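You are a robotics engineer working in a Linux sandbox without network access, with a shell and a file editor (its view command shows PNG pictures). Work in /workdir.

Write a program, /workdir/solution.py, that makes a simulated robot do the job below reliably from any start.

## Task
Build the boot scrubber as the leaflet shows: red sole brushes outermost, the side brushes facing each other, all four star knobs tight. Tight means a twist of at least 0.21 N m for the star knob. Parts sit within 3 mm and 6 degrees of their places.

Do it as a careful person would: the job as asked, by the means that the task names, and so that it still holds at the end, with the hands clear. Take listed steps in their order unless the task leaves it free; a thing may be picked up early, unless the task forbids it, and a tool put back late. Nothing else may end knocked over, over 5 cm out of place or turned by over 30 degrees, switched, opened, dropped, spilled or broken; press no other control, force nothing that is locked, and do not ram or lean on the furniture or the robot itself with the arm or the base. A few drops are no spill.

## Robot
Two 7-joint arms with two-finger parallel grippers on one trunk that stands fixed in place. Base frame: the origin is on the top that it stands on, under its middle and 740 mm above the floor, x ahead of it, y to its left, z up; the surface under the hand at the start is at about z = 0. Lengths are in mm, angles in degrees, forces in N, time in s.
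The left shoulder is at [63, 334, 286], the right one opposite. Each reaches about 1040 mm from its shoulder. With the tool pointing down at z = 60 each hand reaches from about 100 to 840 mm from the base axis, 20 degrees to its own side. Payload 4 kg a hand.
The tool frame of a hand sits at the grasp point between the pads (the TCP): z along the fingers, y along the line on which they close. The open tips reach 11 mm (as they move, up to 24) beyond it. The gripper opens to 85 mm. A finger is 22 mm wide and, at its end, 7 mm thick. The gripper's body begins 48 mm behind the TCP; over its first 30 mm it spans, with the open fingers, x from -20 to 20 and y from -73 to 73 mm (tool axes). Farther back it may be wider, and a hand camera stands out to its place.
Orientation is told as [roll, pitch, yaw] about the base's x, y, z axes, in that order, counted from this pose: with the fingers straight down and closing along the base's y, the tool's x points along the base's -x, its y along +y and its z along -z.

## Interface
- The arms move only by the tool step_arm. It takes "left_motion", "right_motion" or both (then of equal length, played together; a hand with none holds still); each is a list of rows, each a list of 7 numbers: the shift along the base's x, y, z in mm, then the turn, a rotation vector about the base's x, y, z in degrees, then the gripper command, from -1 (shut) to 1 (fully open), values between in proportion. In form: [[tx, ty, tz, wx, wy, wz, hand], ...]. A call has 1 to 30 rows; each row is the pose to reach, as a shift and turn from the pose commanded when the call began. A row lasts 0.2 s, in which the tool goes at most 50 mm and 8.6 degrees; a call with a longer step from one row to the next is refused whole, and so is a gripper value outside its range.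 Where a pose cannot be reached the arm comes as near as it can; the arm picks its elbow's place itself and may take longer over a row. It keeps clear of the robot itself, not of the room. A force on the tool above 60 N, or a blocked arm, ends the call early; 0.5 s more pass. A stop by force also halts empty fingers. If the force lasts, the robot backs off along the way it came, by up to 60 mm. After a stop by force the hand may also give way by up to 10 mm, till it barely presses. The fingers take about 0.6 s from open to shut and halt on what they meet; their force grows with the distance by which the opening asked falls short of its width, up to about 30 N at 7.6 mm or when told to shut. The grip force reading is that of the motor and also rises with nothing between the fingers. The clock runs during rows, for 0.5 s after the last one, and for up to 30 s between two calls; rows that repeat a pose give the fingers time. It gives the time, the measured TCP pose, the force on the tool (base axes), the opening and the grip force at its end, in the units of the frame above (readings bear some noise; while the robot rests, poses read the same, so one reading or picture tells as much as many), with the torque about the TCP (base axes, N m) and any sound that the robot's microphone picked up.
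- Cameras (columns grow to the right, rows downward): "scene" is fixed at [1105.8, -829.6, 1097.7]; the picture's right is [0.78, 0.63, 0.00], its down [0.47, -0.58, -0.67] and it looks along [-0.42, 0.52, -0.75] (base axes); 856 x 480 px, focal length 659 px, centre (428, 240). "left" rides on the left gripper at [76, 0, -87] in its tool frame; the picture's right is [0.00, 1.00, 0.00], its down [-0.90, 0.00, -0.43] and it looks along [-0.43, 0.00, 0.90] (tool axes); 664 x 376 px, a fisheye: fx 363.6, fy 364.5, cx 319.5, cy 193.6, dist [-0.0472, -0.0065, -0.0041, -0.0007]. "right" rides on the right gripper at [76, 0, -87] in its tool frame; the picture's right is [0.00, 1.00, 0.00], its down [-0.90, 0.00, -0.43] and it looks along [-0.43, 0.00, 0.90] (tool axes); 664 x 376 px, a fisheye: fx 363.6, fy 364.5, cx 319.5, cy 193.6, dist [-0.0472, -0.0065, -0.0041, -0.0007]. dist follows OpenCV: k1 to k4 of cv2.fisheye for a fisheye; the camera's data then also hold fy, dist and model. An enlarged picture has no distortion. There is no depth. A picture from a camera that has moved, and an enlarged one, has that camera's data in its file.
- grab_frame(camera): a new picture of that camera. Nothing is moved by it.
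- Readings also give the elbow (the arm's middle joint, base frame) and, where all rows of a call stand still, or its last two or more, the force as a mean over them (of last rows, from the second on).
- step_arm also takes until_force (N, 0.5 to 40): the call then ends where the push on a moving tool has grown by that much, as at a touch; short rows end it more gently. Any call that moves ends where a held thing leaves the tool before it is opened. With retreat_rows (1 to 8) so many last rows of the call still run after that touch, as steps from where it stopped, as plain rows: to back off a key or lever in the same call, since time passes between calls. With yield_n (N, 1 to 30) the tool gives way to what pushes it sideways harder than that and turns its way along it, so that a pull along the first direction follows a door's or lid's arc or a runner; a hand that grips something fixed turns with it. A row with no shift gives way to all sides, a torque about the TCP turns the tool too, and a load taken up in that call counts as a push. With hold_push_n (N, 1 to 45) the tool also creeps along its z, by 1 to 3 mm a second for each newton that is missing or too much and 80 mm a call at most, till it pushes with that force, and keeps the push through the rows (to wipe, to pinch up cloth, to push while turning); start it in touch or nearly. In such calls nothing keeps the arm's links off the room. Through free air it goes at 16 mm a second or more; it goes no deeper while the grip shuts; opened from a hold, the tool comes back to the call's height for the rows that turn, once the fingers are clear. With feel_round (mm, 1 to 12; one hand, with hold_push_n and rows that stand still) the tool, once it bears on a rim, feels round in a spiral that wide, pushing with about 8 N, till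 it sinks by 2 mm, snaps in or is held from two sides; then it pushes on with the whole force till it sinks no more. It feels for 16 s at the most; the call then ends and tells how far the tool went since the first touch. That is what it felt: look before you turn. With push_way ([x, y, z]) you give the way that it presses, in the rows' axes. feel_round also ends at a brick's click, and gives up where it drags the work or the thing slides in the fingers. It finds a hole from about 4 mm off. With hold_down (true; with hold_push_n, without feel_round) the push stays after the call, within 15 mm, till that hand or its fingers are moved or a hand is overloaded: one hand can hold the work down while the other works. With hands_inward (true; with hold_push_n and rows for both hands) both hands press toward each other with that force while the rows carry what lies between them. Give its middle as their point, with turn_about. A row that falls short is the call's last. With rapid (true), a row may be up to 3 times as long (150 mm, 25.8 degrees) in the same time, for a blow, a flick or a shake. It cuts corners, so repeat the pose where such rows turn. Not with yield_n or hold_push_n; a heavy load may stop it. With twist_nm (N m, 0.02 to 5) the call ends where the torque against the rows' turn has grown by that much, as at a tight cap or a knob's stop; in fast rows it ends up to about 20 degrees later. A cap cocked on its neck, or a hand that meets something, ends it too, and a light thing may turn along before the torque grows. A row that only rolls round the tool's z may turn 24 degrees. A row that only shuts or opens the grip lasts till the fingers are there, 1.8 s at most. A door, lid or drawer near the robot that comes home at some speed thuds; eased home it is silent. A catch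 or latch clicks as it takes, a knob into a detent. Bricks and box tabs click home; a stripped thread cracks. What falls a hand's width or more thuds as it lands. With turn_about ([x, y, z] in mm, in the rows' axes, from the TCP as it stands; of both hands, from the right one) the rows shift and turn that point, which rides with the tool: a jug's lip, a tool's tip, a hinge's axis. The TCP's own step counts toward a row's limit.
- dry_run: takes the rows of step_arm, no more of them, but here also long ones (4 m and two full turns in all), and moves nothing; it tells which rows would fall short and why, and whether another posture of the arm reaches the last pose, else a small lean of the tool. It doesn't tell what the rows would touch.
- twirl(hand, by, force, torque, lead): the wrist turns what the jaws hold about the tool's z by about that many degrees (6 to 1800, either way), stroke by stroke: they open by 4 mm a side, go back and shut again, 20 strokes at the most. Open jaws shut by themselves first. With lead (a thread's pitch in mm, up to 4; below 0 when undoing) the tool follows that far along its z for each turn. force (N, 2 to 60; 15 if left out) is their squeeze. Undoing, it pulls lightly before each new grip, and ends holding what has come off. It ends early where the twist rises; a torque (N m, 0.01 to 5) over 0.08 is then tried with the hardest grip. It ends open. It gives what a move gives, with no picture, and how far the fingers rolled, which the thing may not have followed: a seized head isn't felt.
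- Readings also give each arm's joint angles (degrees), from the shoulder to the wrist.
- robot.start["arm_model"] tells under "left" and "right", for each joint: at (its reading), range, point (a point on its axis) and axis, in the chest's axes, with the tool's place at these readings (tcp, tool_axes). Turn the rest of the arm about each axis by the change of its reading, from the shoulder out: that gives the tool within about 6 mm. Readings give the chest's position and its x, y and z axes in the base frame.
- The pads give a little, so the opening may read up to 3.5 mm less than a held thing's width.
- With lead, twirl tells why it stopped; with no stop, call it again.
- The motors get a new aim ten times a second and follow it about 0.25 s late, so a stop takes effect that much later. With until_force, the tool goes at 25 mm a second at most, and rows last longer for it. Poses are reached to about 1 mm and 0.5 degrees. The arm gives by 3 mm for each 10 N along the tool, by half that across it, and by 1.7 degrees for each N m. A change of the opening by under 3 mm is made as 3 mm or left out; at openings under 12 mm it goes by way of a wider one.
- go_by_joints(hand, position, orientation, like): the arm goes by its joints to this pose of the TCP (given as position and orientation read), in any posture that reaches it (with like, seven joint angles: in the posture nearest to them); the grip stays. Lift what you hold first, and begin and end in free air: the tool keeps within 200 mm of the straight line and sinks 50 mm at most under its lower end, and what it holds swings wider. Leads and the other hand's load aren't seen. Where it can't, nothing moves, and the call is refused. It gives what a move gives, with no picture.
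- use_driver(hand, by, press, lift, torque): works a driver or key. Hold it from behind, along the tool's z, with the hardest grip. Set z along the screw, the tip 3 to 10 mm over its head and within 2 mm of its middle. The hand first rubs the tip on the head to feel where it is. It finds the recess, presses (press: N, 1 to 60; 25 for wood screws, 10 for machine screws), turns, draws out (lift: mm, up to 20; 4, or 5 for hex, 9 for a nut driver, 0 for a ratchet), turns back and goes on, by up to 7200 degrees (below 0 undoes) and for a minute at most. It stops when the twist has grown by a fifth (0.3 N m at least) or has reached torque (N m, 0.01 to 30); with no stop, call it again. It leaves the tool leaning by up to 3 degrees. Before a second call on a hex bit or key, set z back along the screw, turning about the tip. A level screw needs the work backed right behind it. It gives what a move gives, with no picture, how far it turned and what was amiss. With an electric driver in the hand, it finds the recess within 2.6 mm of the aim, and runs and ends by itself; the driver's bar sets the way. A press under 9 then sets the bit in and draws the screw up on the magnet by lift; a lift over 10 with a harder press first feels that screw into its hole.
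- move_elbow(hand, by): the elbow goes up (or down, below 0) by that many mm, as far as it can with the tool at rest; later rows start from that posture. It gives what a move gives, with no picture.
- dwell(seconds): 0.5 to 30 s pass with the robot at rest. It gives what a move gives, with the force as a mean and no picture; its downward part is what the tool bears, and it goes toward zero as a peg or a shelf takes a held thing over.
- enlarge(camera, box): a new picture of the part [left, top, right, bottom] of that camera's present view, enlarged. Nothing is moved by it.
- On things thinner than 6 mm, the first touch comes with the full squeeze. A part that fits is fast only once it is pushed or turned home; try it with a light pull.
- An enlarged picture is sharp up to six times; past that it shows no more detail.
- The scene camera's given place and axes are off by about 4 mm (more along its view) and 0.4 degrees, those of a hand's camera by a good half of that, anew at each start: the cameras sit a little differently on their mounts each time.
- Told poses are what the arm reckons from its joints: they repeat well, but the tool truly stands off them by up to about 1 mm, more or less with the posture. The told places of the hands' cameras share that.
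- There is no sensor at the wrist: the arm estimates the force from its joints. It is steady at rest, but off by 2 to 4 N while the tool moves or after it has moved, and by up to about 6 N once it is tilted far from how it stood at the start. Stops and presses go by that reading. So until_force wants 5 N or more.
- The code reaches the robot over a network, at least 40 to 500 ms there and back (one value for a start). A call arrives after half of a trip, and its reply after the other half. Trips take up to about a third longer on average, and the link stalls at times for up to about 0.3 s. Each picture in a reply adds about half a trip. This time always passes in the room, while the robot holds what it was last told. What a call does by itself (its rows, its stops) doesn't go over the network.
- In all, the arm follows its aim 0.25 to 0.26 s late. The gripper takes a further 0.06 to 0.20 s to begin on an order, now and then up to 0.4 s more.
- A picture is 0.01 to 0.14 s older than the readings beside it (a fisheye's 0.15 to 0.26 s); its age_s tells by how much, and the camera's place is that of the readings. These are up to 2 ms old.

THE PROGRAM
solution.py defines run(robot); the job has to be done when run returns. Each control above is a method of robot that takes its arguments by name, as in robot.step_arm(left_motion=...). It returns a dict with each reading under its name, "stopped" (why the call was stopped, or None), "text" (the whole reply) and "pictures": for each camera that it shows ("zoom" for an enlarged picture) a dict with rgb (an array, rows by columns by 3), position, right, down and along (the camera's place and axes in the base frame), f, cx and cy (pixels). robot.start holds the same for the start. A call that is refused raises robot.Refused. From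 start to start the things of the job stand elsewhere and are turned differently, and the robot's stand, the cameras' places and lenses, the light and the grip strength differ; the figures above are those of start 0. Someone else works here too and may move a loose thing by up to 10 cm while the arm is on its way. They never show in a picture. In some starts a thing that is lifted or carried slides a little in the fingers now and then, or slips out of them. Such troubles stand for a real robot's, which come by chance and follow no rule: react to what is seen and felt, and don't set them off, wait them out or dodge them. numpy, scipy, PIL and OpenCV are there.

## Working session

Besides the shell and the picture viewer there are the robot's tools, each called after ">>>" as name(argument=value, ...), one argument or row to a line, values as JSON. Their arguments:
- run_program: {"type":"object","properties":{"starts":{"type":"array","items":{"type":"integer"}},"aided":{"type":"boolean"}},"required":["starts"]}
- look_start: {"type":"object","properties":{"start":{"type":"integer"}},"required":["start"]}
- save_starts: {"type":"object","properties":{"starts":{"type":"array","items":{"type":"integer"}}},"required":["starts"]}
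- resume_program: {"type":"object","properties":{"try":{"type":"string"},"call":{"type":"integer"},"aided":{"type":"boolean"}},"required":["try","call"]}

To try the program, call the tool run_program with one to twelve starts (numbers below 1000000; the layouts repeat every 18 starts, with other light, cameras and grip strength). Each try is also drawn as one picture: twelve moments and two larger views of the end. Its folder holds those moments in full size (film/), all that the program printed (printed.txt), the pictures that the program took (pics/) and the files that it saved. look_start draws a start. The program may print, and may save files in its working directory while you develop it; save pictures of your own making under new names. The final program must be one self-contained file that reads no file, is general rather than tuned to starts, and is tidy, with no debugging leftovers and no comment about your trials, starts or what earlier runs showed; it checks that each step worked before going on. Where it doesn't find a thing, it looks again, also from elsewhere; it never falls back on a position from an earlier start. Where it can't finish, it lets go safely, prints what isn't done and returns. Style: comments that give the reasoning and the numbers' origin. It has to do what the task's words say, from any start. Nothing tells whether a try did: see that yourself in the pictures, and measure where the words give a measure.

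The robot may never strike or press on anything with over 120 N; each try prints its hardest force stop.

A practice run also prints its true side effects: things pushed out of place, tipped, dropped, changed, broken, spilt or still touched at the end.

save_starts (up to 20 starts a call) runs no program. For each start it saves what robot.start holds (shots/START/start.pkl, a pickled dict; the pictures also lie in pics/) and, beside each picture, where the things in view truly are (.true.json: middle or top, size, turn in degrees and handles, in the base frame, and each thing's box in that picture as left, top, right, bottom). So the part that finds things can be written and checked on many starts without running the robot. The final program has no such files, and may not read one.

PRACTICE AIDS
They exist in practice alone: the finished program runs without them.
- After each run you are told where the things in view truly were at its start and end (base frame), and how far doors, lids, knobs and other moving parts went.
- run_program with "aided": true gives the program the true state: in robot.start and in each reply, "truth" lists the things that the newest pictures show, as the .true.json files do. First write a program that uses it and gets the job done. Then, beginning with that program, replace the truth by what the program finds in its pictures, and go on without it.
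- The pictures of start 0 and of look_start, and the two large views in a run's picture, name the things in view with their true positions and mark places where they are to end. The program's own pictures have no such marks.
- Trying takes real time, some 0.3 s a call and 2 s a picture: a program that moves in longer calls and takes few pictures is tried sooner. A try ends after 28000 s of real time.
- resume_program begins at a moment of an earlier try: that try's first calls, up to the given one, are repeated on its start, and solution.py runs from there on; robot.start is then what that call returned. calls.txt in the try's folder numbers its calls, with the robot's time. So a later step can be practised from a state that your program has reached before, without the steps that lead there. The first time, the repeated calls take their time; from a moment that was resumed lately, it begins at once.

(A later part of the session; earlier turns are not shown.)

```bash
cd /workdir && cat src/b_vision.py
```

```text
# ---------------------------------------------------------------------------------- seeing

def told_camera(shot):
    T = np.eye(4)
    T[:3] = np.c_[shot['right'], shot['down'], shot['along'], shot['position']]
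    return motion(steps_of(T))  # squares the rounded axes


class Picture:
    """An undistorted picture with its camera's pose and the boxes that block its view."""

    def __init__(self, shot, correction=np.eye(4), blocks=()):
        self.told = told_camera(shot)
        self.camera = self.told @ correction
        self.f, self.centre = shot['f'], np.array([shot['cx'], shot['cy']]) - 0.5
        self.image = cv2.GaussianBlur(shot['rgb'].astype(np.float32), (0, 0), 0.7)
        self.blocks = list(blocks)

    def project(self, points, camera=None):
        q = apply(inv(self.camera if camera is None else camera), points)
        return q[..., :2] / np.maximum(q[..., 2:], 1.0) * self.f + self.centre

    def on_level(self, pixels, z):
        """Where the rays through these pixels meet the height z."""
        flat = (np.asarray(pixels, float) - self.centre) / self.f
        rays = np.c_[flat, np.ones(len(flat))] @ self.camera[:3, :3].T
        return self.camera[:3, 3] + rays * (z - self.camera[2, 3]) / np.minimum(rays[:, 2:], -0.2)

    def sample(self, pixels):
        pixels = pixels.astype(np.float32)
        return cv2.remap(self.image, pixels[..., 0], pixels[..., 1], cv2.INTER_LINEAR,
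                         borderMode=cv2.BORDER_REPLICATE)

    def shows(self, points):
        pixels = self.project(points)
        seen = np.all((pixels > 4) & (pixels < np.array(self.image.shape[1::-1]) - 5), axis=-1)
        for T, low, high in self.blocks:
            eye = apply(inv(T), self.camera[:3, 3])
            way = apply(inv(T), points) - eye + 1e-9
            a, b = (low - eye) / way, (high - eye) / way
            enter, leave = np.minimum(a, b).max(-1), np.maximum(a, b).min(-1)
            seen &= ~((enter < leave) & (enter < 1) & (leave > 0))
        return seen

    def patch(self, T, xs, ys, z):
        """The colours (one row each) on a grid in the frame T, as far as it is in view."""
        grid = np.stack(np.meshgrid(np.linspace(*xs, 40), np.linspace(*ys, 9), [z]), -1)
        points = apply(T, grid[:, :, 0])
        return self.sample(self.project(points))[self.shows(points)]


def edge_hits(picture, T, edges, reach):
    """For each model point in view, the best edge within reach (mm) across the outline.

    Returns the model's rows, the pixels found, the normals in the picture and the weights.
    """
    points = apply(T, edges[:, :3])
    seen = picture.shows(points)
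    edges, points = edges[seen], points[seen]
    if not len(edges):
        return edges, np.zeros((0, 2)), np.zeros((0, 2)), np.zeros(0)
    at = picture.project(points)
    along = picture.project(points + np.cross([0, 0, 1], edges[:, 3:6]) @ T[:3, :3].T) - at
    out = picture.project(points + edges[:, 3:6] @ T[:3, :3].T) - at
    normal = along[:, ::-1] * [1, -1] / np.linalg.norm(along, axis=1)[:, None]
    normal *= np.sign(np.sum(normal * out, 1))[:, None]
    span = max(2.5, reach * np.median(np.linalg.norm(along, axis=1)))
    offsets = np.arange(-np.ceil(span) - 1, np.ceil(span) + 1.1, 0.5)
    profile = picture.sample(at[:, None] + offsets[:, None] * normal[:, None])
    change = profile[:, :-4] - profile[:, 4:]  # inside less outside, 2 pixels apart
    offsets = offsets[2:-2]
    strength = np.linalg.norm(change, axis=2)
    strength[edges[:, 6:7] * change[..., 0] < 0] = 0  # red tells wood and steel from tray and plate
    peak = np.zeros_like(strength, bool)
    peak[:, 1:-1] = (strength[:, 1:-1] >= strength[:, :-2]) & (strength[:, 1:-1] > strength[:, 2:])
    # The root and the window keep a strong edge nearby from outbidding a fair one at the place.
    k = np.argmax(peak * np.sqrt(strength) * np.exp(-(offsets / span) ** 2), 1)
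    k, rows = k.clip(1, len(offsets) - 2), np.arange(len(edges))
    before, best, after = (strength[rows, k + d] for d in (-1, 0, 1))
    shift = offsets[k] + (0.25 * (after - before) / (2 * best - before - after + 1e-6)).clip(-1, 1)
    contrast = best / (profile[rows, k + 2].max(1) + 30)
    weight = edges[:, 7] * peak[rows, k] * np.clip((contrast - 0.04) / 0.08, 0, 1)
    return edges, at + shift[:, None] * normal, normal, weight


def misses(picture, T, hits, camera=None):
    edges, found, normal, _ = hits
    return np.sum((picture.project(apply(T, edges[:, :3]), camera) - found) * normal, 1)


def solve(residuals, x, spread, weight, scale):
    """Gauss-Newton on pixel residuals; those beyond scale fade, and x is held to 0 by spread."""
    for _ in range(4):
        r = residuals(x)
        J = np.array([(residuals(x + 0.01 * unit) - r) / 0.01 for unit in np.eye(len(x))]).T
        w = weight / (1 + (r / scale) ** 2) ** 2
        prior = 1 / np.square(spread)
        x = x - np.linalg.solve(J.T @ (J * w[:, None]) + np.diag(prior), J.T @ (w * r) + prior * x)
    return x


def agreement(picture, T, edges):
    """The share of the model's points in view that lie on an edge, and the share in view.

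    A bar's long sides still match when it is shifted along them, so its ends and holes are
    counted apart, and the lower share holds.
    """
    hits = rows, _, _, weight = edge_hits(picture, T, edges, 0.6)
    size = picture.f / np.linalg.norm(T[:3, 3] - picture.camera[:3, 3])  # pixels for each mm
    good = weight * (np.abs(misses(picture, T, hits)) < max(0.9, 0.35 * size))
    ends = np.abs(rows[:, 4]) < 1
    if ends.sum() < 5:
        return 0.0, 0.0
    return min(good.sum() / rows[:, 7].sum(), good[ends].sum() / rows[ends, 7].sum()), \
        len(rows) / len(edges)


def fit(picture, guess, edges, spread, reach=4.0):
    """Moves the model onto the picture's edges; spread tells how sure the guess is, by axis."""
    x = np.zeros(6)
    size = picture.f / np.linalg.norm(guess[:3, 3] - picture.camera[:3, 3])
    for span in (reach, 0.6 * reach, 0.3 * reach, 0.8, 0.6):
        hits = edge_hits(picture, guess @ motion(x), edges, span)
        x = solve(lambda x: misses(picture, guess @ motion(x), hits), x, spread, hits[3],
                  max(0.8, 0.7 * span * size))
    return guess @ motion(x)


def best_fit(picture, guesses, edges, spread):
    """The best of the fits from several guesses, with its agreement; the first wins near ties."""
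    fits = [fit(picture, guess, edges, spread, 3.0) for guess in guesses]
    quality = np.array([agreement(picture, T, edges)[0] for T in fits])
    best = np.argmax(quality + 0.05 * (np.arange(len(fits)) == 0))
    return fits[best], quality[best]


def matches(picture, kind, z, count):
    """Rough poses for a part with its underside at z: where its outline best meets the edges
    of the picture, redrawn as a plan of that height."""
    cell = 1.0 if kind.high[0] < 20 else 2.0 if kind is PLATE else 1.5
    h, w = picture.image.shape[:2]
    corners = picture.on_level([(0, 0), (w, 0), (0, h), (w, h)], z + kind.top)[:, :2]
    low = np.maximum(corners.min(0), [100, -800])  # the top within the arms' reach
    high = np.minimum(corners.max(0), [950, 800])
    xs, ys = (np.arange(a, b, cell) for a, b in zip(low, high))
    plan = np.stack(np.meshgrid(xs, ys, [z + kind.top], indexing='ij'), -1)[:, :, 0]
    image = cv2.GaussianBlur(picture.sample(picture.project(plan)), (0, 0), 0.7)
    slope = (np.gradient(image, axis=0) + 1j * np.gradient(image, axis=1)) \
        / (image.max(2, keepdims=True) + 30) * picture.shows(plan)[..., None]
    signed = slope[..., 0] / np.hypot(np.abs(slope[..., 0]), 0.04)
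    unsigned = np.sum(slope ** 2, 2) / (np.sum(np.abs(slope) ** 2, 2) + 0.04 ** 2)
    shape = [cv2.getOptimalDFTSize(n + int(kind.high[0] / cell)) for n in signed.shape]
    spectra = [np.fft.fft2(a.astype(np.complex64), shape) for a in (signed, unsigned)]
    # In a bar's plan its long sides count least: any two parallel lines would match them.
    weight = np.where((np.abs(kind.edges[:, 4]) == 1) & (kind is not PLATE), 0.5, 1.0)
    turn = np.degrees(2.5 * cell / kind.high[0])  # the step that moves its ends by 2.5 cells
    best, best_yaw = np.full(signed.shape, -np.inf), np.zeros(signed.shape)
    for yaw in np.arange(0, min(kind.period, 180) or 1, min(turn, 10)):
        R = pose(yaw=yaw)[:2, :2]
        i, j = np.round(kind.edges[:, :2] @ R.T / cell).astype(int).T
        normal = (kind.edges[:, 3:5] @ R.T) @ [1, 1j]
        sign, total = kind.edges[:, 6], 0
        for spectrum, values in zip(spectra, (-sign * normal, (sign == 0) * normal ** 2)):
            if np.any(values):
                template = np.zeros(shape, np.complex64)
                np.add.at(template, (i, j), values * weight)
                total = total + spectrum * np.conj(np.fft.fft2(template))
        score = np.fft.ifft2(total).real[:len(xs), :len(ys)]
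        best_yaw[score > best] = yaw
        best = np.maximum(best, score)
    found = []
    for _ in range(count):
        i, j = np.unravel_index(np.argmax(best), best.shape)
        found.append(pose(xs[i], ys[j], z, best_yaw[i, j]))
        offset = (plan[..., :2] - [xs[i], ys[j]]) @ found[-1][:2, :2]
        best[(np.abs(offset[..., 0]) < max(15, 0.5 * kind.high[0])) & (np.abs(offset[..., 1]) < 15)] = -np.inf
    return found


def looks_like(picture, kind, T):
    """Whether the colours on a fitted outline are those of the part. Ratios count most, since
    exposure and tint vary."""
    def colour(xs, ys, z=kind.top, statistic=np.median):
        colours = picture.patch(T, xs, ys, z)
        return statistic(colours, 0) + 1 if len(colours) > 20 else np.full(3, np.nan)

    half_x, half_y = 0.6 * kind.high[0], -0.6 * kind.low[1]
    r, g, b = colour((-half_x, half_x), (-half_y, half_y))
    if kind is PLATE:
        return g > 0.98 * r and g > 1.08 * b
    if kind in (RED, BLACK):
        r, g, b = colour((-60, 60), (-7, 7), 28, np.mean)
        wood = np.nanmax([colour((80, 87), (-10, 10)), colour((-87, -80), (-10, 10)), [1] * 3], 0)
        is_red = r / g > 1.3 * wood[0] / wood[1]
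        return wood[0] > 1.25 * wood[2] and g < 0.6 * wood[1] and is_red == (kind is RED)
    if kind is SIDE:
        return r > 1.35 * b
    if kind is SCRAPER:  # a bright strip on its own, unlike the leaflet's margin
        beside = max(colour((-50, 50), ys)[2] for ys in ((5, 9), (-9, -5)))
        return r < 1.35 * b and not beside > 0.8 * b
    if kind is CLAMP:
        return 0.8 * b < r < 1.35 * b and g > 100
    grain = colour((-half_x, half_x), (-half_y, half_y), statistic=np.std)[0]  # bristles have much
    return max(r, g, b) < 150 and 0.7 * b < r < 1.4 * b and (kind is SLEEVE or grain < 0.2 * r)


def bristles_to_plus_y(picture, T):
    """Turns a side brush's frame so that its bristles, the streaky side, point to +y."""
    def streaks(side):
        points = apply(T, [[[x, side * y, 30] for x in np.arange(-60, 60, 0.5)] for y in (24, 32, 40)])
        change = np.abs(np.diff(picture.sample(picture.project(points))[..., 0]))
        seen = picture.shows(points)[:, 1:]
        return np.median(change[seen]) if seen.sum() > 50 else 0.0
    return T if streaks(1) > streaks(-1) else T @ pose(yaw=180)


def detect(picture, kind, levels=None):
    """The poses of all parts of this kind in the picture, the clearest first."""
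    loose = (10, 10, 8, 0.1, 0.1, 5) if kind.high[0] > 20 else (10, 10, 2, 0.1, 0.1, 10)
    found = []
    for z in levels or [kind.rest]:
        for guess in matches(picture, kind, z, 3 if kind is PLATE else 10):
            T = fit(picture, guess, kind.edges, loose, 4.0 if kind.high[0] > 20 else 2.0)
            quality, share = agreement(picture, T, kind.edges)
            if share > 0.5 and quality > kind.quality and looks_like(picture, kind, T):
                found.append((quality, bristles_to_plus_y(picture, T) if kind is SIDE else T))
    kept = []
    for quality, T in sorted(found, key=lambda pair: -pair[0]):
        if all(np.linalg.norm(T[:2, 3] - other[:2, 3]) > 18 for other in kept):
            kept.append(T)
    return kept


def fit_plate(picture, guess, marks, spread):
    """Fits the tops of the pins and studs, which are exact, with a little help from the rim.
    Returns None if they aren't there."""
    T = fit(picture, guess, np.vstack([marks, PLATE.edges * [1, 1, 1, 1, 1, 1, 1, 0.05]]), spread, 2.5)
    return T if agreement(picture, T, marks)[0] > 0.6 else None


def calibrated(views, plate):
    """The error of a camera's mount, and the plate's pose, that explain all these views."""
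    def residuals(x):
        return np.concatenate([misses(picture, plate @ pose(*x[6:8], 0, x[8]), hits,
                                      picture.told @ motion(x[:6])) for picture, hits in views])
    weight = np.concatenate([hits[3] for _, hits in views])
    x = np.zeros(9)
    for scale in (30.0, 5.0, 1.0):
        x = solve(residuals, x, (3, 3, 5, 0.4, 0.4, 0.4, 30, 30, 5), weight, scale)
    return motion(x[:6]), plate @ pose(*x[6:8], 0, x[8]), np.median(np.abs(residuals(x)))
```

```bash
cd /workdir && cat src/c_arm.py
```

```text
# ---------------------------------------------------------------------------------- moving

class Arm:
    """One arm with its gripper and its camera."""

    def __init__(self, robot, name):
        self.robot, self.name = robot, name
        self.side = 1 if name == 'left' else -1
        self.shoulder = np.array([60.0, 330.0 * self.side, 286.0])
        self.home = tool(420, 470 * self.side, 300, 180)
        self.read(robot.start)
        self.aim = self.pose  # the commanded pose, from which a call's rows count
        self.mount = inv(self.pose) @ told_camera(self.shot())
        self.correction = np.eye(4)  # from the camera's told pose to its true one
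        self.command = 1.0

    def read(self, reply):
        roll, pitch, yaw = reply[self.name + '_orientation']
        self.pose = pose(*reply[self.name + '_position'], yaw, pitch, roll) @ DOWN
        self.opening = reply[self.name + '_width']
        self.roll = reply[self.name + '_joint angles'][6]

    def call(self, control, aim=None, **arguments):
        """Runs a control that moves the arm and that should leave it commanded to aim."""
        try:
            reply = getattr(self.robot, control)(**arguments)
        except self.robot.Refused as refusal:
            raise Trouble(f'{control} was refused: {refusal}')
        self.read(reply)
        # No reading tells the commanded pose. The tool ends some 0.3 mm off it by chance, so a
        # small difference is believed only in part; a larger one is the arm giving to a push.
        if aim is None or reply['stopped']:
            self.aim = self.pose
        else:
            off = steps_of(inv(aim) @ self.pose)
            self.aim = aim @ motion(0.3 * off * (np.abs(off).max() < 2.5))
        return reply

    def bearing(self, T):
        """The direction from the shoulder to T."""
        return np.degrees(np.arctan2(*(T[1::-1, 3] - self.shoulder[1::-1])))

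    def stretch(self, T):
        """The distance from the shoulder to the wrist, which is 309.5 mm behind the TCP."""
        return np.linalg.norm(apply(T, [0, 0, -309.5]) - self.shoulder)

    def reaches(self, T):
        """The links (421 and 314 mm) and the elbow's range bound the stretch; the last joint's
        range of 175 degrees either way bounds the heading."""
        return 265 < self.stretch(T) < 724 and abs(heading(T) - 180 - self.bearing(T)) < 160

    def within_reach(self, T):
        """T, shifted on its level toward or away from the shoulder as far as needed."""
        way = pose(yaw=self.bearing(T))[:2, 0]
        for _ in range(100):
            if 290 < self.stretch(T) < 710:
                break
            T = pose(*way * (5 if self.stretch(T) < 500 else -5)) @ T
        return T

    def unfold(self):
        """Swings the hand from its start, next to the last joint's limit, to mid range."""
        self.move(pose(450, 380 * self.side, 380) @ pose(*-self.pose[:3, 3]) @ self.pose)
        elbow_up = [-20.0, 40.0, 0.0, 85.0, 0.0, 50.0, 20.0]
        self.call('go_by_joints', self.home, hand=self.name, position=self.home[:3, 3].tolist(),
                  orientation=[0, 0, 180], like=elbow_up)

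    def follow(self, start, poses, **options):
        rows = [[*(T[:3, 3] - start[:3, 3]), *steps_of(T @ inv(start))[3:], self.command] for T in poses]
        options[self.name + '_motion'] = np.round(rows, 3).tolist()
        return self.call('step_arm', poses[-1], **options)['stopped']

    def move(self, *goals, stride=40.0, rest=1, **options):
        """Goes straight to each goal in turn. Returns why it was stopped, or None."""
        path = [self.aim]
        for goal in goals:
            path += between(path[-1], goal, stride)
        path += path[-1:] * rest
        for first in range(0, len(path) - 1, 21):  # 21 rows turn by less than half a turn
            stopped = self.follow(path[first], path[first + 1:first + 22], **options)
            if stopped:
                return stopped
        return None

    def go(self, *goals, **options):
        """A move through free air, which has to arrive. After a contact the commanded pose may
        lie some millimetres off the tool's; that shows at the move's end and is then made good."""
        for path in (goals, goals[-1:]):
            stopped = self.move(*path, **options)
            short = np.linalg.norm(self.pose[:3, 3] - goals[-1][:3, 3])
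            if stopped or short < 2:
                break
            self.aim = self.pose
        if stopped or short > 4:
            raise Trouble(f'the {self.name} hand ended {short:.0f} mm short ({stopped})')

    def feel(self, goal, stride, force):
        """Goes straight down or up. Returns whether a touch stopped it or holds it back."""
        if self.move(goal, stride=stride, until_force=force):
            self.aim = raised(goal, self.pose[2, 3] - goal[2, 3])
        return abs(self.pose[2, 3] - goal[2, 3]) > 3

    def rise(self, stride=20.0):
        self.go(raised(self.aim, max(10.0, CARRY - self.aim[2, 3])), stride=stride, rest=0)

    def travel(self, goal, **options):
        """Up, across and down. With the TCP at CARRY, a held part's underside clears the studs."""
        lifted = [raised(T, max(0.0, CARRY - T[2, 3])) for T in (self.aim, goal)]
        self.go(*lifted, goal, **options)

    def park(self):
        if np.linalg.norm(self.pose[:3, 3] - self.home[:3, 3]) > 10:
            self.travel(self.home, rest=0)

    def set_opening(self, opening):
        """Sets the opening that the next move asks for."""
        self.command = float(np.clip(2 * opening / FULL_OPEN - 1, -1, 1))

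    def grip(self, opening):
        self.set_opening(opening)
        self.move(rest=2)

    def press(self, force, turn, rows):
        """Pushes along the fingers while it turns clockwise, as seen from above."""
        steps = [[0, 0, 0, 0, 0, -turn * (k + 1) / rows, self.command] for k in range(rows)]
        return self.call('step_arm', hold_push_n=force, **{self.name + '_motion': steps})

    def unwind(self):
        """Rolls the last joint back to the middle of its range."""
        turns = [self.aim @ pose(yaw=-turn * np.sign(self.roll)) for turn in np.arange(20, abs(self.roll), 20)]
        if turns:
            self.follow(self.aim, turns)

    def aimed_at(self, point, distance, like):
        """The tool pose, turned as like, whose camera has the point straight ahead."""
        camera = like @ self.mount
        return self.within_reach(pose(*(point - apply(camera, [0, 0, distance]))) @ like)

    def shot(self):
        """The middle of the fisheye's view, 67 degrees square, without distortion."""
        return self.robot.enlarge(camera=self.name, box=[132, 0, 508, 376])['pictures']['zoom']

    def look(self):
        shot = self.shot()
        self.pose = told_camera(shot) @ inv(self.mount)  # the arm creeps a little after a move
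        return Picture(shot, self.correction, [(self.pose, *box) for box in finger_boxes(self.opening)])


def between(start, goal, stride):
    """Poses on the straight way, at most stride and 8 degrees apart. Large turns about the
    vertical keep away from heading 0, which is out of the last joint's range."""
    turn = heading(goal) - heading(start)
    if abs(wrapped(turn)) < 30:
        turn = wrapped(turn)
    shift = goal[:3, 3] - start[:3, 3]
    rest = steps_of(inv(pose(yaw=turn) @ start) @ goal) * [0, 0, 0, 1, 1, 1]
    count = int(np.ceil(max(np.linalg.norm(shift) / stride, (abs(turn) + np.linalg.norm(rest)) / 8) - 0.001))
    poses = [pose(yaw=turn * k / count) @ start @ motion(rest * k / count) for k in range(1, count + 1)]
    for k, T in enumerate(poses, 1):
        T[:3, 3] = start[:3, 3] + shift * k / count
    return poses
```

```bash
cd /workdir && cat src/d_job.py
```

```text
# ---------------------------------------------------------------------------------- the job

KINDS = (RED, BLACK, SCRAPER, CLAMP, SLEEVE, SIDE, KNOB)
FLAT = (5, 5, 0.01, 0.01, 0.01, 1)  # how sure a pose is (see fit), for a thing at a known height
UNCALIBRATED = (10, 10, 5, 0.3, 0.3, 2)
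LEVELS = (0.0, 5.0, 9.0, 13.0, 97.0)  # table, tray, plate, the tray's rails, a side brush's top
PITCH, TWIST = 1.25, 0.35
NUDGES = ((0, 0), (1, 0), (-1, 0), (0, 1), (0, -1))  # along and across a part that doesn't go in


def grasp_of(kind, T, yaw, lean):
    """The tool pose that takes a part lying at T."""
    middle = apply(T, [0, (kind.low[1] + kind.high[1]) / 2, kind.tips])
    # A leant finger, 22 mm wide, is lowest at one corner.
    tips = tool(*middle, yaw, lean)
    tips[:3, 3] += pose(yaw=yaw)[:3, :3] @ [-kind.offset, 0, 11 * np.sin(np.radians(lean))]
    return tips @ pose(z=-tip_reach(kind.width))


def turns_of(kind, T):
    """Guesses for a fit: a knob's lobes may point anywhere."""
    return [T @ pose(yaw=turn) for turn in (range(0, 51, 10) if kind is KNOB else [0])]


@dataclass
class Load:
    """A part in the fingers."""
    arm: Arm
    kind: Kind
    origin: np.ndarray  # where it was taken
    first: np.ndarray   # its pose in the tool as it was taken
    held: np.ndarray    # its pose in the tool as last seen

    @property
    def pose(self):
        return self.arm.pose @ self.held


class Job:
    def __init__(self, robot):
        self.robot = robot
        self.arms = [Arm(robot, name) for name in ('right', 'left')]
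        self.plate = None
        self.load = None
        self.done = []
        self.spots = []  # where parts were set down
        self.seen = {kind: [] for kind in KINDS}  # loose parts, as last seen

    def arms_by_distance(self, point):
        return sorted(self.arms, key=lambda arm: np.linalg.norm(arm.shoulder[:2] - point[:2]))

    def look_at(self, arm, point, distance, like):
        for other in self.arms:
            if other is not arm:
                other.park()
        arm.travel(arm.aimed_at(point, distance, like), rest=2)
        return arm.look()

    def look_down(self, point, distance, lean=LEAN):
        """With the nearer arm, its wrist on its own side, where it reaches farthest."""
        arm = self.arms_by_distance(point)[0]
        arm.set_opening(FULL_OPEN)
        return self.look_at(arm, point, distance, tool(0, 0, 0, 180 - 90 * arm.side, lean))

    # ------------------------------------------------------------------------------ the plate

    def marks(self):
        """The tops of the pins and studs that no part covers yet."""
        kinds = [seat.kind for seat in self.done]
        return np.vstack([STUD_EDGES[kinds.count(KNOB) * len(STUD_EDGES) // 4:],
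                          PIN_EDGES[len(kinds) * len(PIN_EDGES) // 4:]])

    def plate_near(self, picture, guess, spread):
        """The rim is found from farther off than the pins and studs."""
        return fit_plate(picture, fit(picture, guess, PLATE.edges, spread, 8.0), self.marks(), spread)

    def find_plate(self):
        scene = Picture(self.robot.grab_frame(camera='scene')['pictures']['scene'])
        spots = [T[:3, 3] for T in matches(scene, PLATE, 0.0, 3) if looks_like(scene, PLATE, T)]
        for spot in spots + [np.array([x, y, 0.0]) for y in (0, -200, 200) for x in (550, 400, 700)]:
            picture = self.look_down(spot, 380)
            for T in matches(picture, PLATE, 0.0, 3):
                T = self.plate_near(picture, T, UNCALIBRATED if self.plate is None else FLAT)
                if T is not None:
                    self.plate = pose(*T[:2, 3], 0, wrapped(heading(T), 180))
                    return
        raise Trouble("the plate isn't to be seen")

    def calibrate(self, arm):
        """Views from three sides and at two leans tell the mount's error from the plate's place."""
        views, own = [], 180 - 90 * arm.side
        for yaw, lean in ((own, LEAN), (own, 5), (180, LEAN), (180, 0), (360 - own, 0)):
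            picture = self.look_at(arm, apply(self.plate, [0, 0, 50]), 280, tool(0, 0, 0, yaw, lean))
            T = self.plate_near(picture, self.plate, UNCALIBRATED)
            if T is not None:
                views.append((picture, edge_hits(picture, T, self.marks(), 0.6)))
                arm.correction, self.plate, miss = calibrated(views, self.plate)
        if len(views) < 4 or miss > 0.8:
            raise Trouble(f"the {arm.name} camera's views of the plate don't agree")

    def measure_plate(self, picture):
        """Whether the plate is still in its place. Where the light hides the studs' tops, the
        rim tells that much."""
        T = fit_plate(picture, self.plate, self.marks(), FLAT)
        if T is not None:
            self.plate = T
            return True
        T = fit(picture, self.plate, PLATE.edges, FLAT, 2.5)
        return agreement(picture, T, PLATE.edges)[0] > 0.4 and np.abs(steps_of(inv(self.plate) @ T)).max() < 2

    # ------------------------------------------------------------------------------ loose parts

    def loose(self, picture, kind):
        mounted = [apply(self.plate, seat.pose[:3, 3]) for seat in self.done if seat.kind is kind]
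        return [T for T in detect(picture, kind)
                if all(np.linalg.norm(T[:2, 3] - point[:2]) > 12 for point in mounted)]

    def search(self, kind):
        """Yields rough poses of loose parts: those seen before, then those of a new look round."""
        spots = [(0, -340), (0, 340), (0, -450), (0, 450), (0, 0), (-150, -300), (-150, 300)]
        while True:
            while self.seen[kind]:
                yield self.seen[kind].pop(0)
            if not spots:
                return
            picture = self.look_down(apply(self.plate, [*spots.pop(0), 0]), 420)
            for other in {seat.kind for seat in SEATS if seat not in self.done}:
                found = self.loose(picture, other)
                self.seen[other] = found + [T for T in self.seen[other] if all(
                    np.linalg.norm(T[:2, 3] - new[:2, 3]) > 18 for new in found)]

    def tool_at(self, arm, place, kind, held):
        """The tool pose that brings the held part to this place, or None if out of reach."""
        T = place @ inv(held)
        turns = [180 + arm.bearing(place) - heading(T)] if kind.round else np.arange(0, 360, kind.period)
        poses = sorted((place @ pose(yaw=turn) @ inv(held) for turn in turns),
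                       key=lambda T: abs(heading(T) - 180 + 45 * arm.side))
        return next((T for T in poses if arm.reaches(T) and arm.reaches(raised(T, CARRY - T[2, 3]))), None)

    def plan(self, kind, T, place):
        """The arm and the grasp with which a part can be taken at T and brought to the place."""
        for arm in self.arms_by_distance(T[:3, 3]):
            # Round parts stand in rows along the plate, with the tray's rim close beside them.
            axis = heading(self.plate) + 90 if kind.round else heading(T)
            yaws = sorted([axis % 360, (axis + 180) % 360], key=lambda yaw: abs(yaw - 180 + 90 * arm.side))
            for lean in kind.leans:
                for yaw in yaws:
                    grasp = grasp_of(kind, T, yaw, lean)
                    if arm.reaches(grasp) and arm.reaches(raised(grasp, CARRY - grasp[2, 3])) \
                            and self.tool_at(arm, place, kind, inv(grasp) @ T) is not None:
                        return arm, grasp
        return None, None

    def fetch(self, seat):
        """Finds and takes a part for the seat."""
        kind = seat.kind
        for rough in self.search(kind):
            # What the near arm can't bring to its seat, it hands on by way of a side brush's top.
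            relay = self.plate @ pose(0, -93, 97)
            for place in [self.plate @ seat.pose] + [relay] * (kind is KNOB):
                arm, grasp = self.plan(kind, rough, place)
                if arm is not None:
                    break
            if arm is not None and self.take(arm, kind, rough, grasp):
                if place is not relay:
                    return
                self.watch()
                self.set_down(relay)
        raise Trouble(f'no loose {kind.name} is to be seen within reach')

    def take(self, arm, kind, rough, grasp):
        """Measures the part from close by and grips it. Returns False if it isn't there now."""
        arm.set_opening(FULL_OPEN)
        picture = self.look_at(arm, apply(rough, [0, 0, kind.top]), 170 if kind.round else 230, grasp)
        found = detect(picture, kind, [rough[2, 3]])
        T = min(found, key=lambda T: np.linalg.norm(T[:2, 3] - rough[:2, 3]), default=None)
        if T is None or np.linalg.norm(T[:2, 3] - rough[:2, 3]) > 15:
            self.seen[kind] = self.loose(picture, kind) + self.seen[kind]
            return False
        level = min(LEVELS, key=lambda z: abs(z - T[2, 3]) - 3 * (z == kind.rest))
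        T = fit(picture, pose(*T[:2, 3], level, heading(T)), kind.edges, FLAT, 2.0)
        yaw = heading(grasp)
        if kind is KNOB:  # one pad on a lobe and the other on two, so that it doesn't turn in them
            yaw += wrapped(heading(T) - 90 - yaw, kind.period / 2)
        elif kind is not SLEEVE:
            yaw += wrapped(heading(T) - yaw, 180)
        grasp = grasp_of(kind, T, yaw, slant(grasp))
        arm.set_opening(kind.width + 17)
        arm.go(raised(grasp, kind.high[2] + 15), rest=2)
        if arm.feel(grasp, 5, 10):
            raise Trouble(f'the fingers met something on the way to the {kind.name}')
        arm.grip(0)
        picture = arm.look()
        if abs(arm.opening - kind.width) > 3:
            raise Trouble(f'the fingers shut to {arm.opening:.0f} mm, not on the {kind.name}')
        # The pads have drawn the part to their middle, but it still stands on its level.
        T, _ = best_fit(picture, turns_of(kind, T), kind.edges, (4, 4, 0.01, 0.01, 0.01, 3))
        self.load = Load(arm, kind, T, inv(arm.pose) @ T, inv(arm.pose) @ T)
        arm.go(raised(arm.aim, 30), stride=10, rest=0)
        return True

    def watch(self, picture=None):
        """Measures how the load lies in the fingers; the pads leave it free in their plane only."""
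        load = self.load
        arm, kind = load.arm, load.kind
        if abs(arm.opening - kind.width) > 3:
            raise Trouble(f'the {kind.name} has slipped from the fingers')
        picture = picture or arm.look()
        # The scraper's narrow top tells nothing of its depth, but any slide moves its end.
        blind = kind in (SCRAPER, KNOB)
        depth = 0.01 if blind else 4
        spread = (4, 4 if kind.round else 1, depth, 0.01, 0.01 if kind.round else depth, 3)
        guesses = [raised(load.pose, -drop) for drop in ((0,) if blind else (0, 6, 12))]
        T, quality = best_fit(picture, guesses, kind.edges, spread)
        if quality < 0.6 * kind.quality:
            raise Trouble(f"the {kind.name} isn't to be seen as it was taken")
        load.held = inv(arm.pose) @ T
        slide = steps_of(inv(load.first) @ load.held)
        if np.abs(slide[[0, 1, 2, 4]]).max() > (0.7 if blind else 8.0):
            raise Trouble(f'the {kind.name} has slid in the fingers')

    def set_down(self, place):
        """Lowers the load by feel, as it may hang lower than known, and lets go."""
        arm, kind = self.load.arm, self.load.kind
        goal = self.tool_at(arm, place, kind, self.load.held) if kind.round else None
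        goal = place @ inv(self.load.held) if goal is None else goal
        arm.travel(raised(goal, 45), rest=2)
        arm.feel(raised(goal, -4), 4, 10)
        self.seen[kind].insert(0, place)
        self.spots.append(place)
        self.let_go()

    def let_go(self):
        arm, kind = self.load.arm, self.load.kind
        arm.grip(kind.width + 7)
        self.load = None
        arm.rise()

    # ------------------------------------------------------------------------------ mounting

    def mount(self, seat):
        load = self.load
        arm, kind = load.arm, load.kind

        def at(z, nudge=(0, 0)):
            place = self.plate @ seat.pose @ pose(*nudge, z - seat.pose[2, 3])
            T = self.tool_at(arm, place, kind, load.held)
            if T is None:
                raise Trouble(f"the {kind.name}'s seat is out of reach")
            return T

        like = at(seat.pose[2, 3])
        behind = 30 * pose(yaw=heading(like))[:3, 0]
        if kind.round:  # from the inner side, the stud's top stands out against the plate's rim
            point = apply(self.plate, [seat.pose[0, 3], seat.pose[1, 3] / 2, STUD_TOP]) + behind
        else:  # the far studs show on both sides of the load
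            point = self.plate[:3, 3] - behind
        picture = self.look_at(arm, point, 200 if kind.round else 300, like)
        self.watch(picture)
        if not self.measure_plate(picture):
            raise Trouble("the plate isn't where it was")
        arm.travel(at(seat.entry + 18), rest=2)
        self.watch()
        for nudge in NUDGES:
            arm.go(at(seat.entry + 3, nudge), stride=4, rest=2)
            blocked = arm.feel(at(seat.entry - 7, nudge), 2, 8)
            if kind is KNOB:
                blocked = not self.bites()
            elif kind is not SLEEVE:  # a stud that comes through a sleeve hides its top
                self.watch()
            if not blocked:
                break
            arm.go(raised(arm.aim, 10), stride=4, rest=0)
        else:
            raise Trouble(f"the {kind.name} doesn't go in")
        if kind is not KNOB:
            lowest = seat.pose[2, 3] + seat.release
            arm.feel(at(lowest, nudge), 4, 12)
            if kind is not SLEEVE:
                self.watch()
            if load.pose[2, 3] > lowest + 4:
                raise Trouble(f'the {kind.name} sticks on the way down')
        self.let_go()
        return arm

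    def bites(self):
        """Starts the knob's thread under a light push, and tries it with a light pull."""
        arm = self.load.arm
        arm.press(8, 150, 15)
        height = arm.pose[2, 3]
        arm.move(raised(arm.aim, 11), stride=1.5, until_force=20)
        return arm.pose[2, 3] < height + 2.5

    def knob_gap(self, arm, seat):
        """How high the knob stands over its seat: seen aslant, that shifts it off the stud."""
        place = self.plate @ seat.pose
        arm.unwind()
        arm.set_opening(FULL_OPEN)
        picture = self.look_at(arm, apply(place, [0, 0, KNOB.top]), 150, tool(0, 0, 0, 180 + arm.bearing(place)))
        guesses = [raised(T, z) for z in (0, 4, 8) for T in turns_of(KNOB, place)]
        T, quality = best_fit(picture, guesses, KNOB.edges, (0.3, 0.3, 5, 0.01, 0.01, 3))
        return T[2, 3] - place[2, 3] if quality > 0.4 else None

    def tighten(self, arm, seat):
        place = self.plate @ seat.pose
        tight = False
        for _ in range(7):  # a call turns by about 900 degrees, and the whole way is 2100
            gap = self.knob_gap(arm, seat)
            if gap is None:
                raise Trouble("the star knob isn't to be seen on its stud")
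            if tight:
                return
            grasp = grasp_of(KNOB, raised(place, max(0.0, gap)), 180 + arm.bearing(place), 0)
            arm.set_opening(KNOB.width + 14)
            arm.go(raised(grasp, 22), rest=2)
            if arm.feel(grasp, 5, 10):
                raise Trouble('the fingers met something on the way to the star knob')
            reply = arm.call('twirl', hand=arm.name, by=1800, force=20, torque=TWIST, lead=PITCH)
            tight = 'twist' in (reply['stopped'] or '')
            arm.set_opening(KNOB.width + 14)
            arm.rise()
        raise Trouble("the star knob doesn't get tight")

    def sits(self, seat):
        """Whether the part is seen in its seat."""
        kind, place = seat.kind, self.plate @ seat.pose
        picture = self.look_down(apply(place, [0, 0, kind.top]), 150 if kind.round else 230)
        T, quality = best_fit(picture, [place], kind.edges, (3, 3, 5, 0.01, 0.01, 3))
        self.last = steps_of(inv(place) @ T), quality
        return quality > 0.4 and np.abs(steps_of(inv(place) @ T)[:3]).max() < 3

    def recover(self):
        """Frees the hands: a part still held goes back to where it was, to be taken afresh."""
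        load = self.load
        if load and load.arm.opening > 0.7 * load.kind.width:
            load.arm.rise(stride=10)
            place = load.origin
            if load.kind.round and all(np.linalg.norm((T - place)[:2, 3]) > 15 for T in self.spots):
                # It wouldn't find its peg again, so it goes on the tray's floor beside it.
                inward = -np.sign(apply(inv(self.plate), place[:3, 3])[1]) * self.plate[:2, 1]
                place = pose(*50 * inward) @ place
            self.set_down(place)
        self.load = None
        for arm in self.arms:
            if arm.aim[2, 3] < CARRY - 5:
                arm.grip(arm.opening + 6)
                arm.rise()

    def install(self, seat):
        for attempt in range(6):
            try:
                if attempt:
                    self.recover()
                    if not self.measure_plate(self.look_down(self.plate[:3, 3], 380)):
                        self.find_plate()
                self.fetch(seat)
                arm = self.mount(seat)
                if seat.kind is KNOB:
                    try:
                        return self.tighten(arm, seat)
                    except Trouble as trouble:
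                        print(trouble)
                        return
                if not self.sits(seat):
                    print('NOT SEEN SEATED', seat.kind.name)
                return
            except Trouble as trouble:
                print(f'{SEATS.index(seat)}: {trouble}')
        raise Trouble(f"the {seat.kind.name} couldn't be fitted")

    def build(self):
        for arm in self.arms:
            arm.unfold()
        self.find_plate()
        for arm in self.arms:
            self.calibrate(arm)
        for seat in SEATS:
            self.install(seat)
            self.done.append(seat)
        for arm in self.arms:
            arm.park()


def run(robot):
    job = Job(robot)
    try:
        job.build()
    except Trouble as trouble:
        print(trouble)
```

```bash
cd /workdir && cat build.sh l.sh h.sh v.py; cat dev/debug.py dev/mkresume.py dev/off.py dev/x_knob.py; ls dev runs
```

```text
#!/bin/sh
# usage: build.sh [extra dev files]
cd /workdir && cat src/*.py "$@" > solution.py && python3 -c "import solution" && rm -rf __pycache__ && wc -l solution.py
#!/bin/sh
# l.sh run pattern before after
grep -B${3:-5} -A${4:-5} -m${5:-1} -E "$2" runs/$1/log.txt | sed -e 's/  */ /g; s/\[ /[/g; s/step_ //; s/on plate //; s/spacer //g; s/ q7 -\?[0-9]*//; s/\] \[[-0-9., ]*\] w/] w/' | cut -c1-${6:-190}
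#!/bin/sh
# h.sh run seat : held lines and troubles for one seat
awk -v s="#$2]" '/>> install/{f=index($0,s)} f' runs/$1/log.txt | grep -E "${3:-HELD|!!|sits}" | grep -v '!! mount.*\(slid\|slipped\|as it was\)' | sed -e 's/  */ /g; s/\[ /[/g; s/step_ //; s/on plate //; s/HELD [a-z ]*pic//; s/slide //; s/ q7 -\?[0-9]*//; s/\] \[[-0-9., ]*\] w/] w/; s/-0\.0 /0 /g; s/-\?0\. /0 /g' | cut -c1-${4:-150}
# v.py run out cols scale n...
exec(open('/workdir/dev/off.py').read())
a=sys.argv;Run(a[1]).show([int(x) for x in a[5:]],f'/workdir/pics/{a[2]}.png',int(a[3]),scale=float(a[4]))


# ======== development only ========
import time as _time, traceback as _tb, pickle as _pk, inspect as _in_
np.set_printoptions(precision=2, suppress=True, linewidth=200)
_N = [0]; _CLOCK = [0]; _PICS = []; _HELD = []; _J = []; _STATES = {}; _ALL = []
def _log(*a):
    with open('log.txt', 'a') as f: print(*a, file=f)
def _s(v):
    if isinstance(v, np.ndarray) and v.shape == (4, 4):
        e = Rotation.from_matrix(v[:3, :3] if v[2, 2] > 0 else v[:3, :3] @ DOWN[:3, :3]).as_euler('xyz', degrees=True)
        return '<%.1f %.1f %.1f r%.1f p%.1f y%.1f>' % (*v[:3, 3], *e)
    if isinstance(v, (Arm, Kind)): return v.name
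    if isinstance(v, Seat): return f'{v.kind.name}#{SEATS.index(v)}'
    if isinstance(v, Picture): return 'pic%s' % getattr(v, 'n', '')
    if isinstance(v, (list, tuple)): return '[' + ' '.join(_s(x) for x in v) + ']'
    if isinstance(v, float): return '%.2f' % v
    if isinstance(v, np.ndarray) and v.size > 12: return '..'
    if callable(v): return '-'
    return str(v)
class _Robot:
    def __init__(s, r): s._r = r; s.start = r.start; s.Refused = r.Refused
    def __getattr__(s, name):
        f = getattr(s._r, name)
        def g(**k):
            try: r = f(**k)
            except s.Refused as e: _log('      REFUSED', name, e); raise
            _N[0] += 1
            if 'clock' in r: _CLOCK[0] = r['clock']
            return r
        return g
_call = Arm.call
def _c(self, control, aim=None, **k):
    r = _call(self, control, aim, **k)
    g = lambda n: r[self.name + '_' + n]
    extra = [l for l in r['text'].split('\n') if l and not l.startswith(('left_', 'right_', 'chest', 'clock', 'left joints', 'right joints'))]
    err = ''
    if aim is not None: d = steps_of(inv(aim) @ self.pose); err = 'err %s' % (aim[:3, :3] @ d[:3]).round(1)
    _log('     ', _N[0], control[:5], self.name[0], 't', r['clock'], _s(self.pose), err, 'F', g('ft_force'), g('torque'), 'w', g('width'), 'q7', int(g('joint angles')[6]),
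         {a: b for a, b in k.items() if 'motion' not in a and a != 'hand'} or '', extra or '')
    return r
Arm.call = _c
_look = Arm.look
def _l(self):
    p = _look(self); p.n = _N[0]; _PICS.append((p.n, self.name, self.correction, self.pose, self.opening)); _LAST[:] = [p]; return p
_LAST = []
Arm.look = _l
_watch = Job.watch
def _w(self, *a, **k):
    load = self.load
    try: return _watch(self, *a, **k)
    except Trouble as e: _log('  !! watch', e); raise
    finally:
        p = _LAST[0]; T = load.pose
        _log('   HELD', load.kind.name, _s(p), 'slide', steps_of(inv(load.first) @ load.held).round(1), 'on plate', _s(inv(self.plate) @ T), 'q', np.round(agreement(p, T, load.kind.edges), 2), 'w', load.arm.opening)
        _HELD.append((p.n, load.kind.name, load.held, self.plate))
Job.watch = _w
def _state(j):
    return dict(plate=j.plate, corr=[a.correction for a in j.arms], mount=[a.mount for a in j.arms], command=[a.command for a in j.arms],
                seen={k.name: v[:] for k, v in j.seen.items()}, done=len(j.done))
def _wrap(name):
    f = getattr(Job, name)
    def w(self, *a, **k):
        if name == 'install': _STATES[_N[0]] = _state(self)
        if name in ('fetch', 'mount', 'calibrate', 'install', 'set_down'): _log('>>', name, _s(a), 'call', _N[0])
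        try: r = f(self, *a, **k)
        except Trouble as e:
            if not hasattr(e, 'told'): e.told = 1; _log('  !!', name, e)
            raise
        if name not in ('fetch', 'mount', 'install', 'recover', 'set_down') and not (name == 'loose' and not r):
            _log('  ', name, _s(a), '->', _s(r), 'pic%s' % _LAST[0].n if _LAST else '', 'plate ' + _s(self.plate) if 'plate' in name else '', 'corr %s' % steps_of(a[0].correction) if name == 'calibrate' else '', 'T ' + _s(self.load.origin) if name == 'take' and self.load else '', _s(getattr(self, 'last', '')) if name == 'sits' else '')
        return r
    setattr(Job, name, w)
for _n, _f in list(vars(Job).items()):
    if _in_.isfunction(_f) and not _in_.isgeneratorfunction(_f) and _n not in ('__init__', 'watch', 'arms_by_distance', 'look_at', 'look_down', 'marks', 'tool_at', 'plate_near', 'let_go', 'plan', 'place_of'): _wrap(_n)
_init = Job.__init__
def _in(self, robot): _init(self, robot); _J.append(self)
Job.__init__ = _in
_run = run
def run(robot):
    t = _time.time()
    try: _run(_Robot(robot))
    except SystemExit: pass
    except Exception: _log(_tb.format_exc()); print(_tb.format_exc()[-600:])
    finally:
        _pk.dump((_PICS, _HELD, _STATES), open('dbg.pkl', 'wb'))
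        print('done', len(_J[0].done), 'calls', _N[0], 'clock', _CLOCK[0], 'real %.0f' % (_time.time() - t), 'cpu %.0f' % _time.process_time())
# mkresume.py run index_of_seat -> dev/_resume.py ; prints the call to resume from
import sys,pickle,base64
S=pickle.load(open(f'/workdir/runs/{sys.argv[1]}/dbg.pkl','rb'))[2]
n=[k for k,v in S.items() if v['done']==int(sys.argv[2])][0]
open('/workdir/dev/_resume.py','w').write(f'''
import base64 as _b
_ST=_pk.loads(_b.b64decode({base64.b64encode(pickle.dumps(S[n]))!r}))
_N[0]={n}
def _build(self):
    self.plate=_ST['plate']; self.done=list(SEATS[:_ST['done']])
    for a,c,m in zip(self.arms,_ST['corr'],_ST['command']): a.correction,a.command=c,m
    self.arms[0].call('dwell',seconds=1); self.arms[1].call('dwell',seconds=0.5)
    for a in self.arms: a.mount=inv(a.pose)@told_camera(a.shot())
    self.seen={{k:_ST['seen'][k.name] for k in KINDS}}
    self.finish() if hasattr(self,'finish') else [(self.install(s),self.done.append(s)) for s in SEATS[len(self.done):]]
Job.build=_build
''')
print('resume from',n)
import sys,glob,time,json,pickle;sys.path.insert(0,'/workdir')
from dv import load
exec(open('/workdir/src/a_model.py').read()+open('/workdir/src/b_vision.py').read())
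np.set_printoptions(precision=2,suppress=True,linewidth=170)
def show(T): return f'({T[0,3]:.1f},{T[1,3]:.1f},{T[2,3]:.1f},y{wrapped(heading(T)):.1f})'
def overlay(p,items,name):
    im=np.ascontiguousarray(p.image.clip(0,255).astype(np.uint8)[:,:,::-1])
    for T,e in items:
        P=apply(T,e[:,:3])
        for uv in p.project(P)[p.shows(P)]: cv2.circle(im,(int(uv[0]*16),int(uv[1]*16)),10,(0,255,0),-1,cv2.LINE_AA,4)
    cv2.imwrite(name,im)
CORR={'3R':[1.69,1.28,2.71,-.05,.18,-.13],'3L':[-1.5,.67,.85,0,-.1,-.11],'0R':[3.01,-1.64,1.09,-.08,-.35,.04],'0L':[.3,0,-.42,-.23,.45,.17],'6R':[-.78,.57,-1.53,.03,.12,-.39],'6L':[-3.13,.53,6.8,0,.17,-.16]}
CAMERA = pose(75.6, 0, -86.6, pitch=-LEAN) @ pose(yaw=90)
def pic(f,corr=np.zeros(6),opening=85):
    s=load(f);h=told_camera(s)@inv(CAMERA)
    return Picture(s,motion(np.array(corr,float)),[(h,*b) for b in finger_boxes(opening)])
import os
class Run:
    def __init__(s,name):
        s.d=glob.glob(f'/workdir/runs/{name}')[0];s.pics,s.held=pickle.load(open(s.d+'/dbg.pkl','rb'))[:2]
        s.files=sorted(glob.glob(s.d+'/pics/*zoom.png'),key=lambda f:int(os.path.basename(f).split('_')[0]))
        s.files=[f for f in s.files if cv2.imread(f).shape[1]==664] if len(s.files)!=len(s.pics) else s.files
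    def i(s,n): return [p[0] for p in s.pics].index(n)
    def file(s,n): return s.files[s.i(n)]
    def pic(s,n):
        _,name,corr,hand,w=s.pics[s.i(n)]
        p=Picture(load(s.file(n)),corr,[(hand,*b) for b in finger_boxes(w)]);p.hand=hand;return p
    def part(s,n):
        h=[h for h in s.held if h[0]==n][0];return {k.name:k for k in (RED,BLACK,SCRAPER,CLAMP,SLEEVE,SIDE,KNOB)}[h[1]],s.pics[s.i(n)][3]@h[2],h[3]
    def show(s,ns,out='/workdir/pics/a.png',cols=3,crop=None,scale=1):
        ims=[]
        for n in ns:
            try:
                k,T,P=s.part(n);overlay(s.pic(n),[(T,k.edges)],'/tmp/o.png');im=cv2.imread('/tmp/o.png')
            except IndexError: im=cv2.imread(s.file(n))
            if crop: im=im[crop[1]:crop[3],crop[0]:crop[2]]
            im=cv2.resize(im,None,fx=scale,fy=scale,interpolation=cv2.INTER_CUBIC if scale>1 else cv2.INTER_AREA);cv2.putText(im,str(n),(5,22),0,.8,(0,255,255),2);ims.append(im)
        while len(ims)%cols: ims.append(0*ims[0])
        cv2.imwrite(out,np.vstack([np.hstack(ims[j:j+cols]) for j in range(0,len(ims),cols)]))

_tighten = Job.tighten
def _t(self, arm, seat):
    _tighten(self, arm, seat)
    if seat is not SEATS[-1]: return
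    place = self.plate @ seat.pose
    g = grasp_of(KNOB, place, 180 + arm.bearing(place), 0)
    for tq in (0.25, 0.35, 0.5, 0.8, 1.3):
        arm.set_opening(46); arm.rise(); arm.unwind(); arm.travel(raised(g, 20), rest=2); arm.feel(g, 5, 10); arm.look()
        r = arm.call('twirl', hand=arm.name, by=120, force=20, torque=tq, lead=1.25)
    arm.set_opening(46); arm.rise(); self.knob_gap(arm, seat)
Job.tighten = _t
dev:
_resume.py
ba.py
debug.py
exp1.py
exp2.py
lib0.py
mkresume.py
ms.py
off.py
t1.py
t10.py
t11.py
t2.py
t3.py
t4.py
t5.py
t6.py
t7.py
t8.py
t9.py
x_knob.py

runs:
002_start3
003_start3
004_start0
004_start3
004_start6
005_start3
006_start2
006_start3
006_start6
007_start1
007_start2
007_start3
007_start6
008_start1
009_start1
010_start1
011_start1
012_start0
012_start2
012_start3
012_start4
012_start5
012_start6
012_start7
012_start8
```

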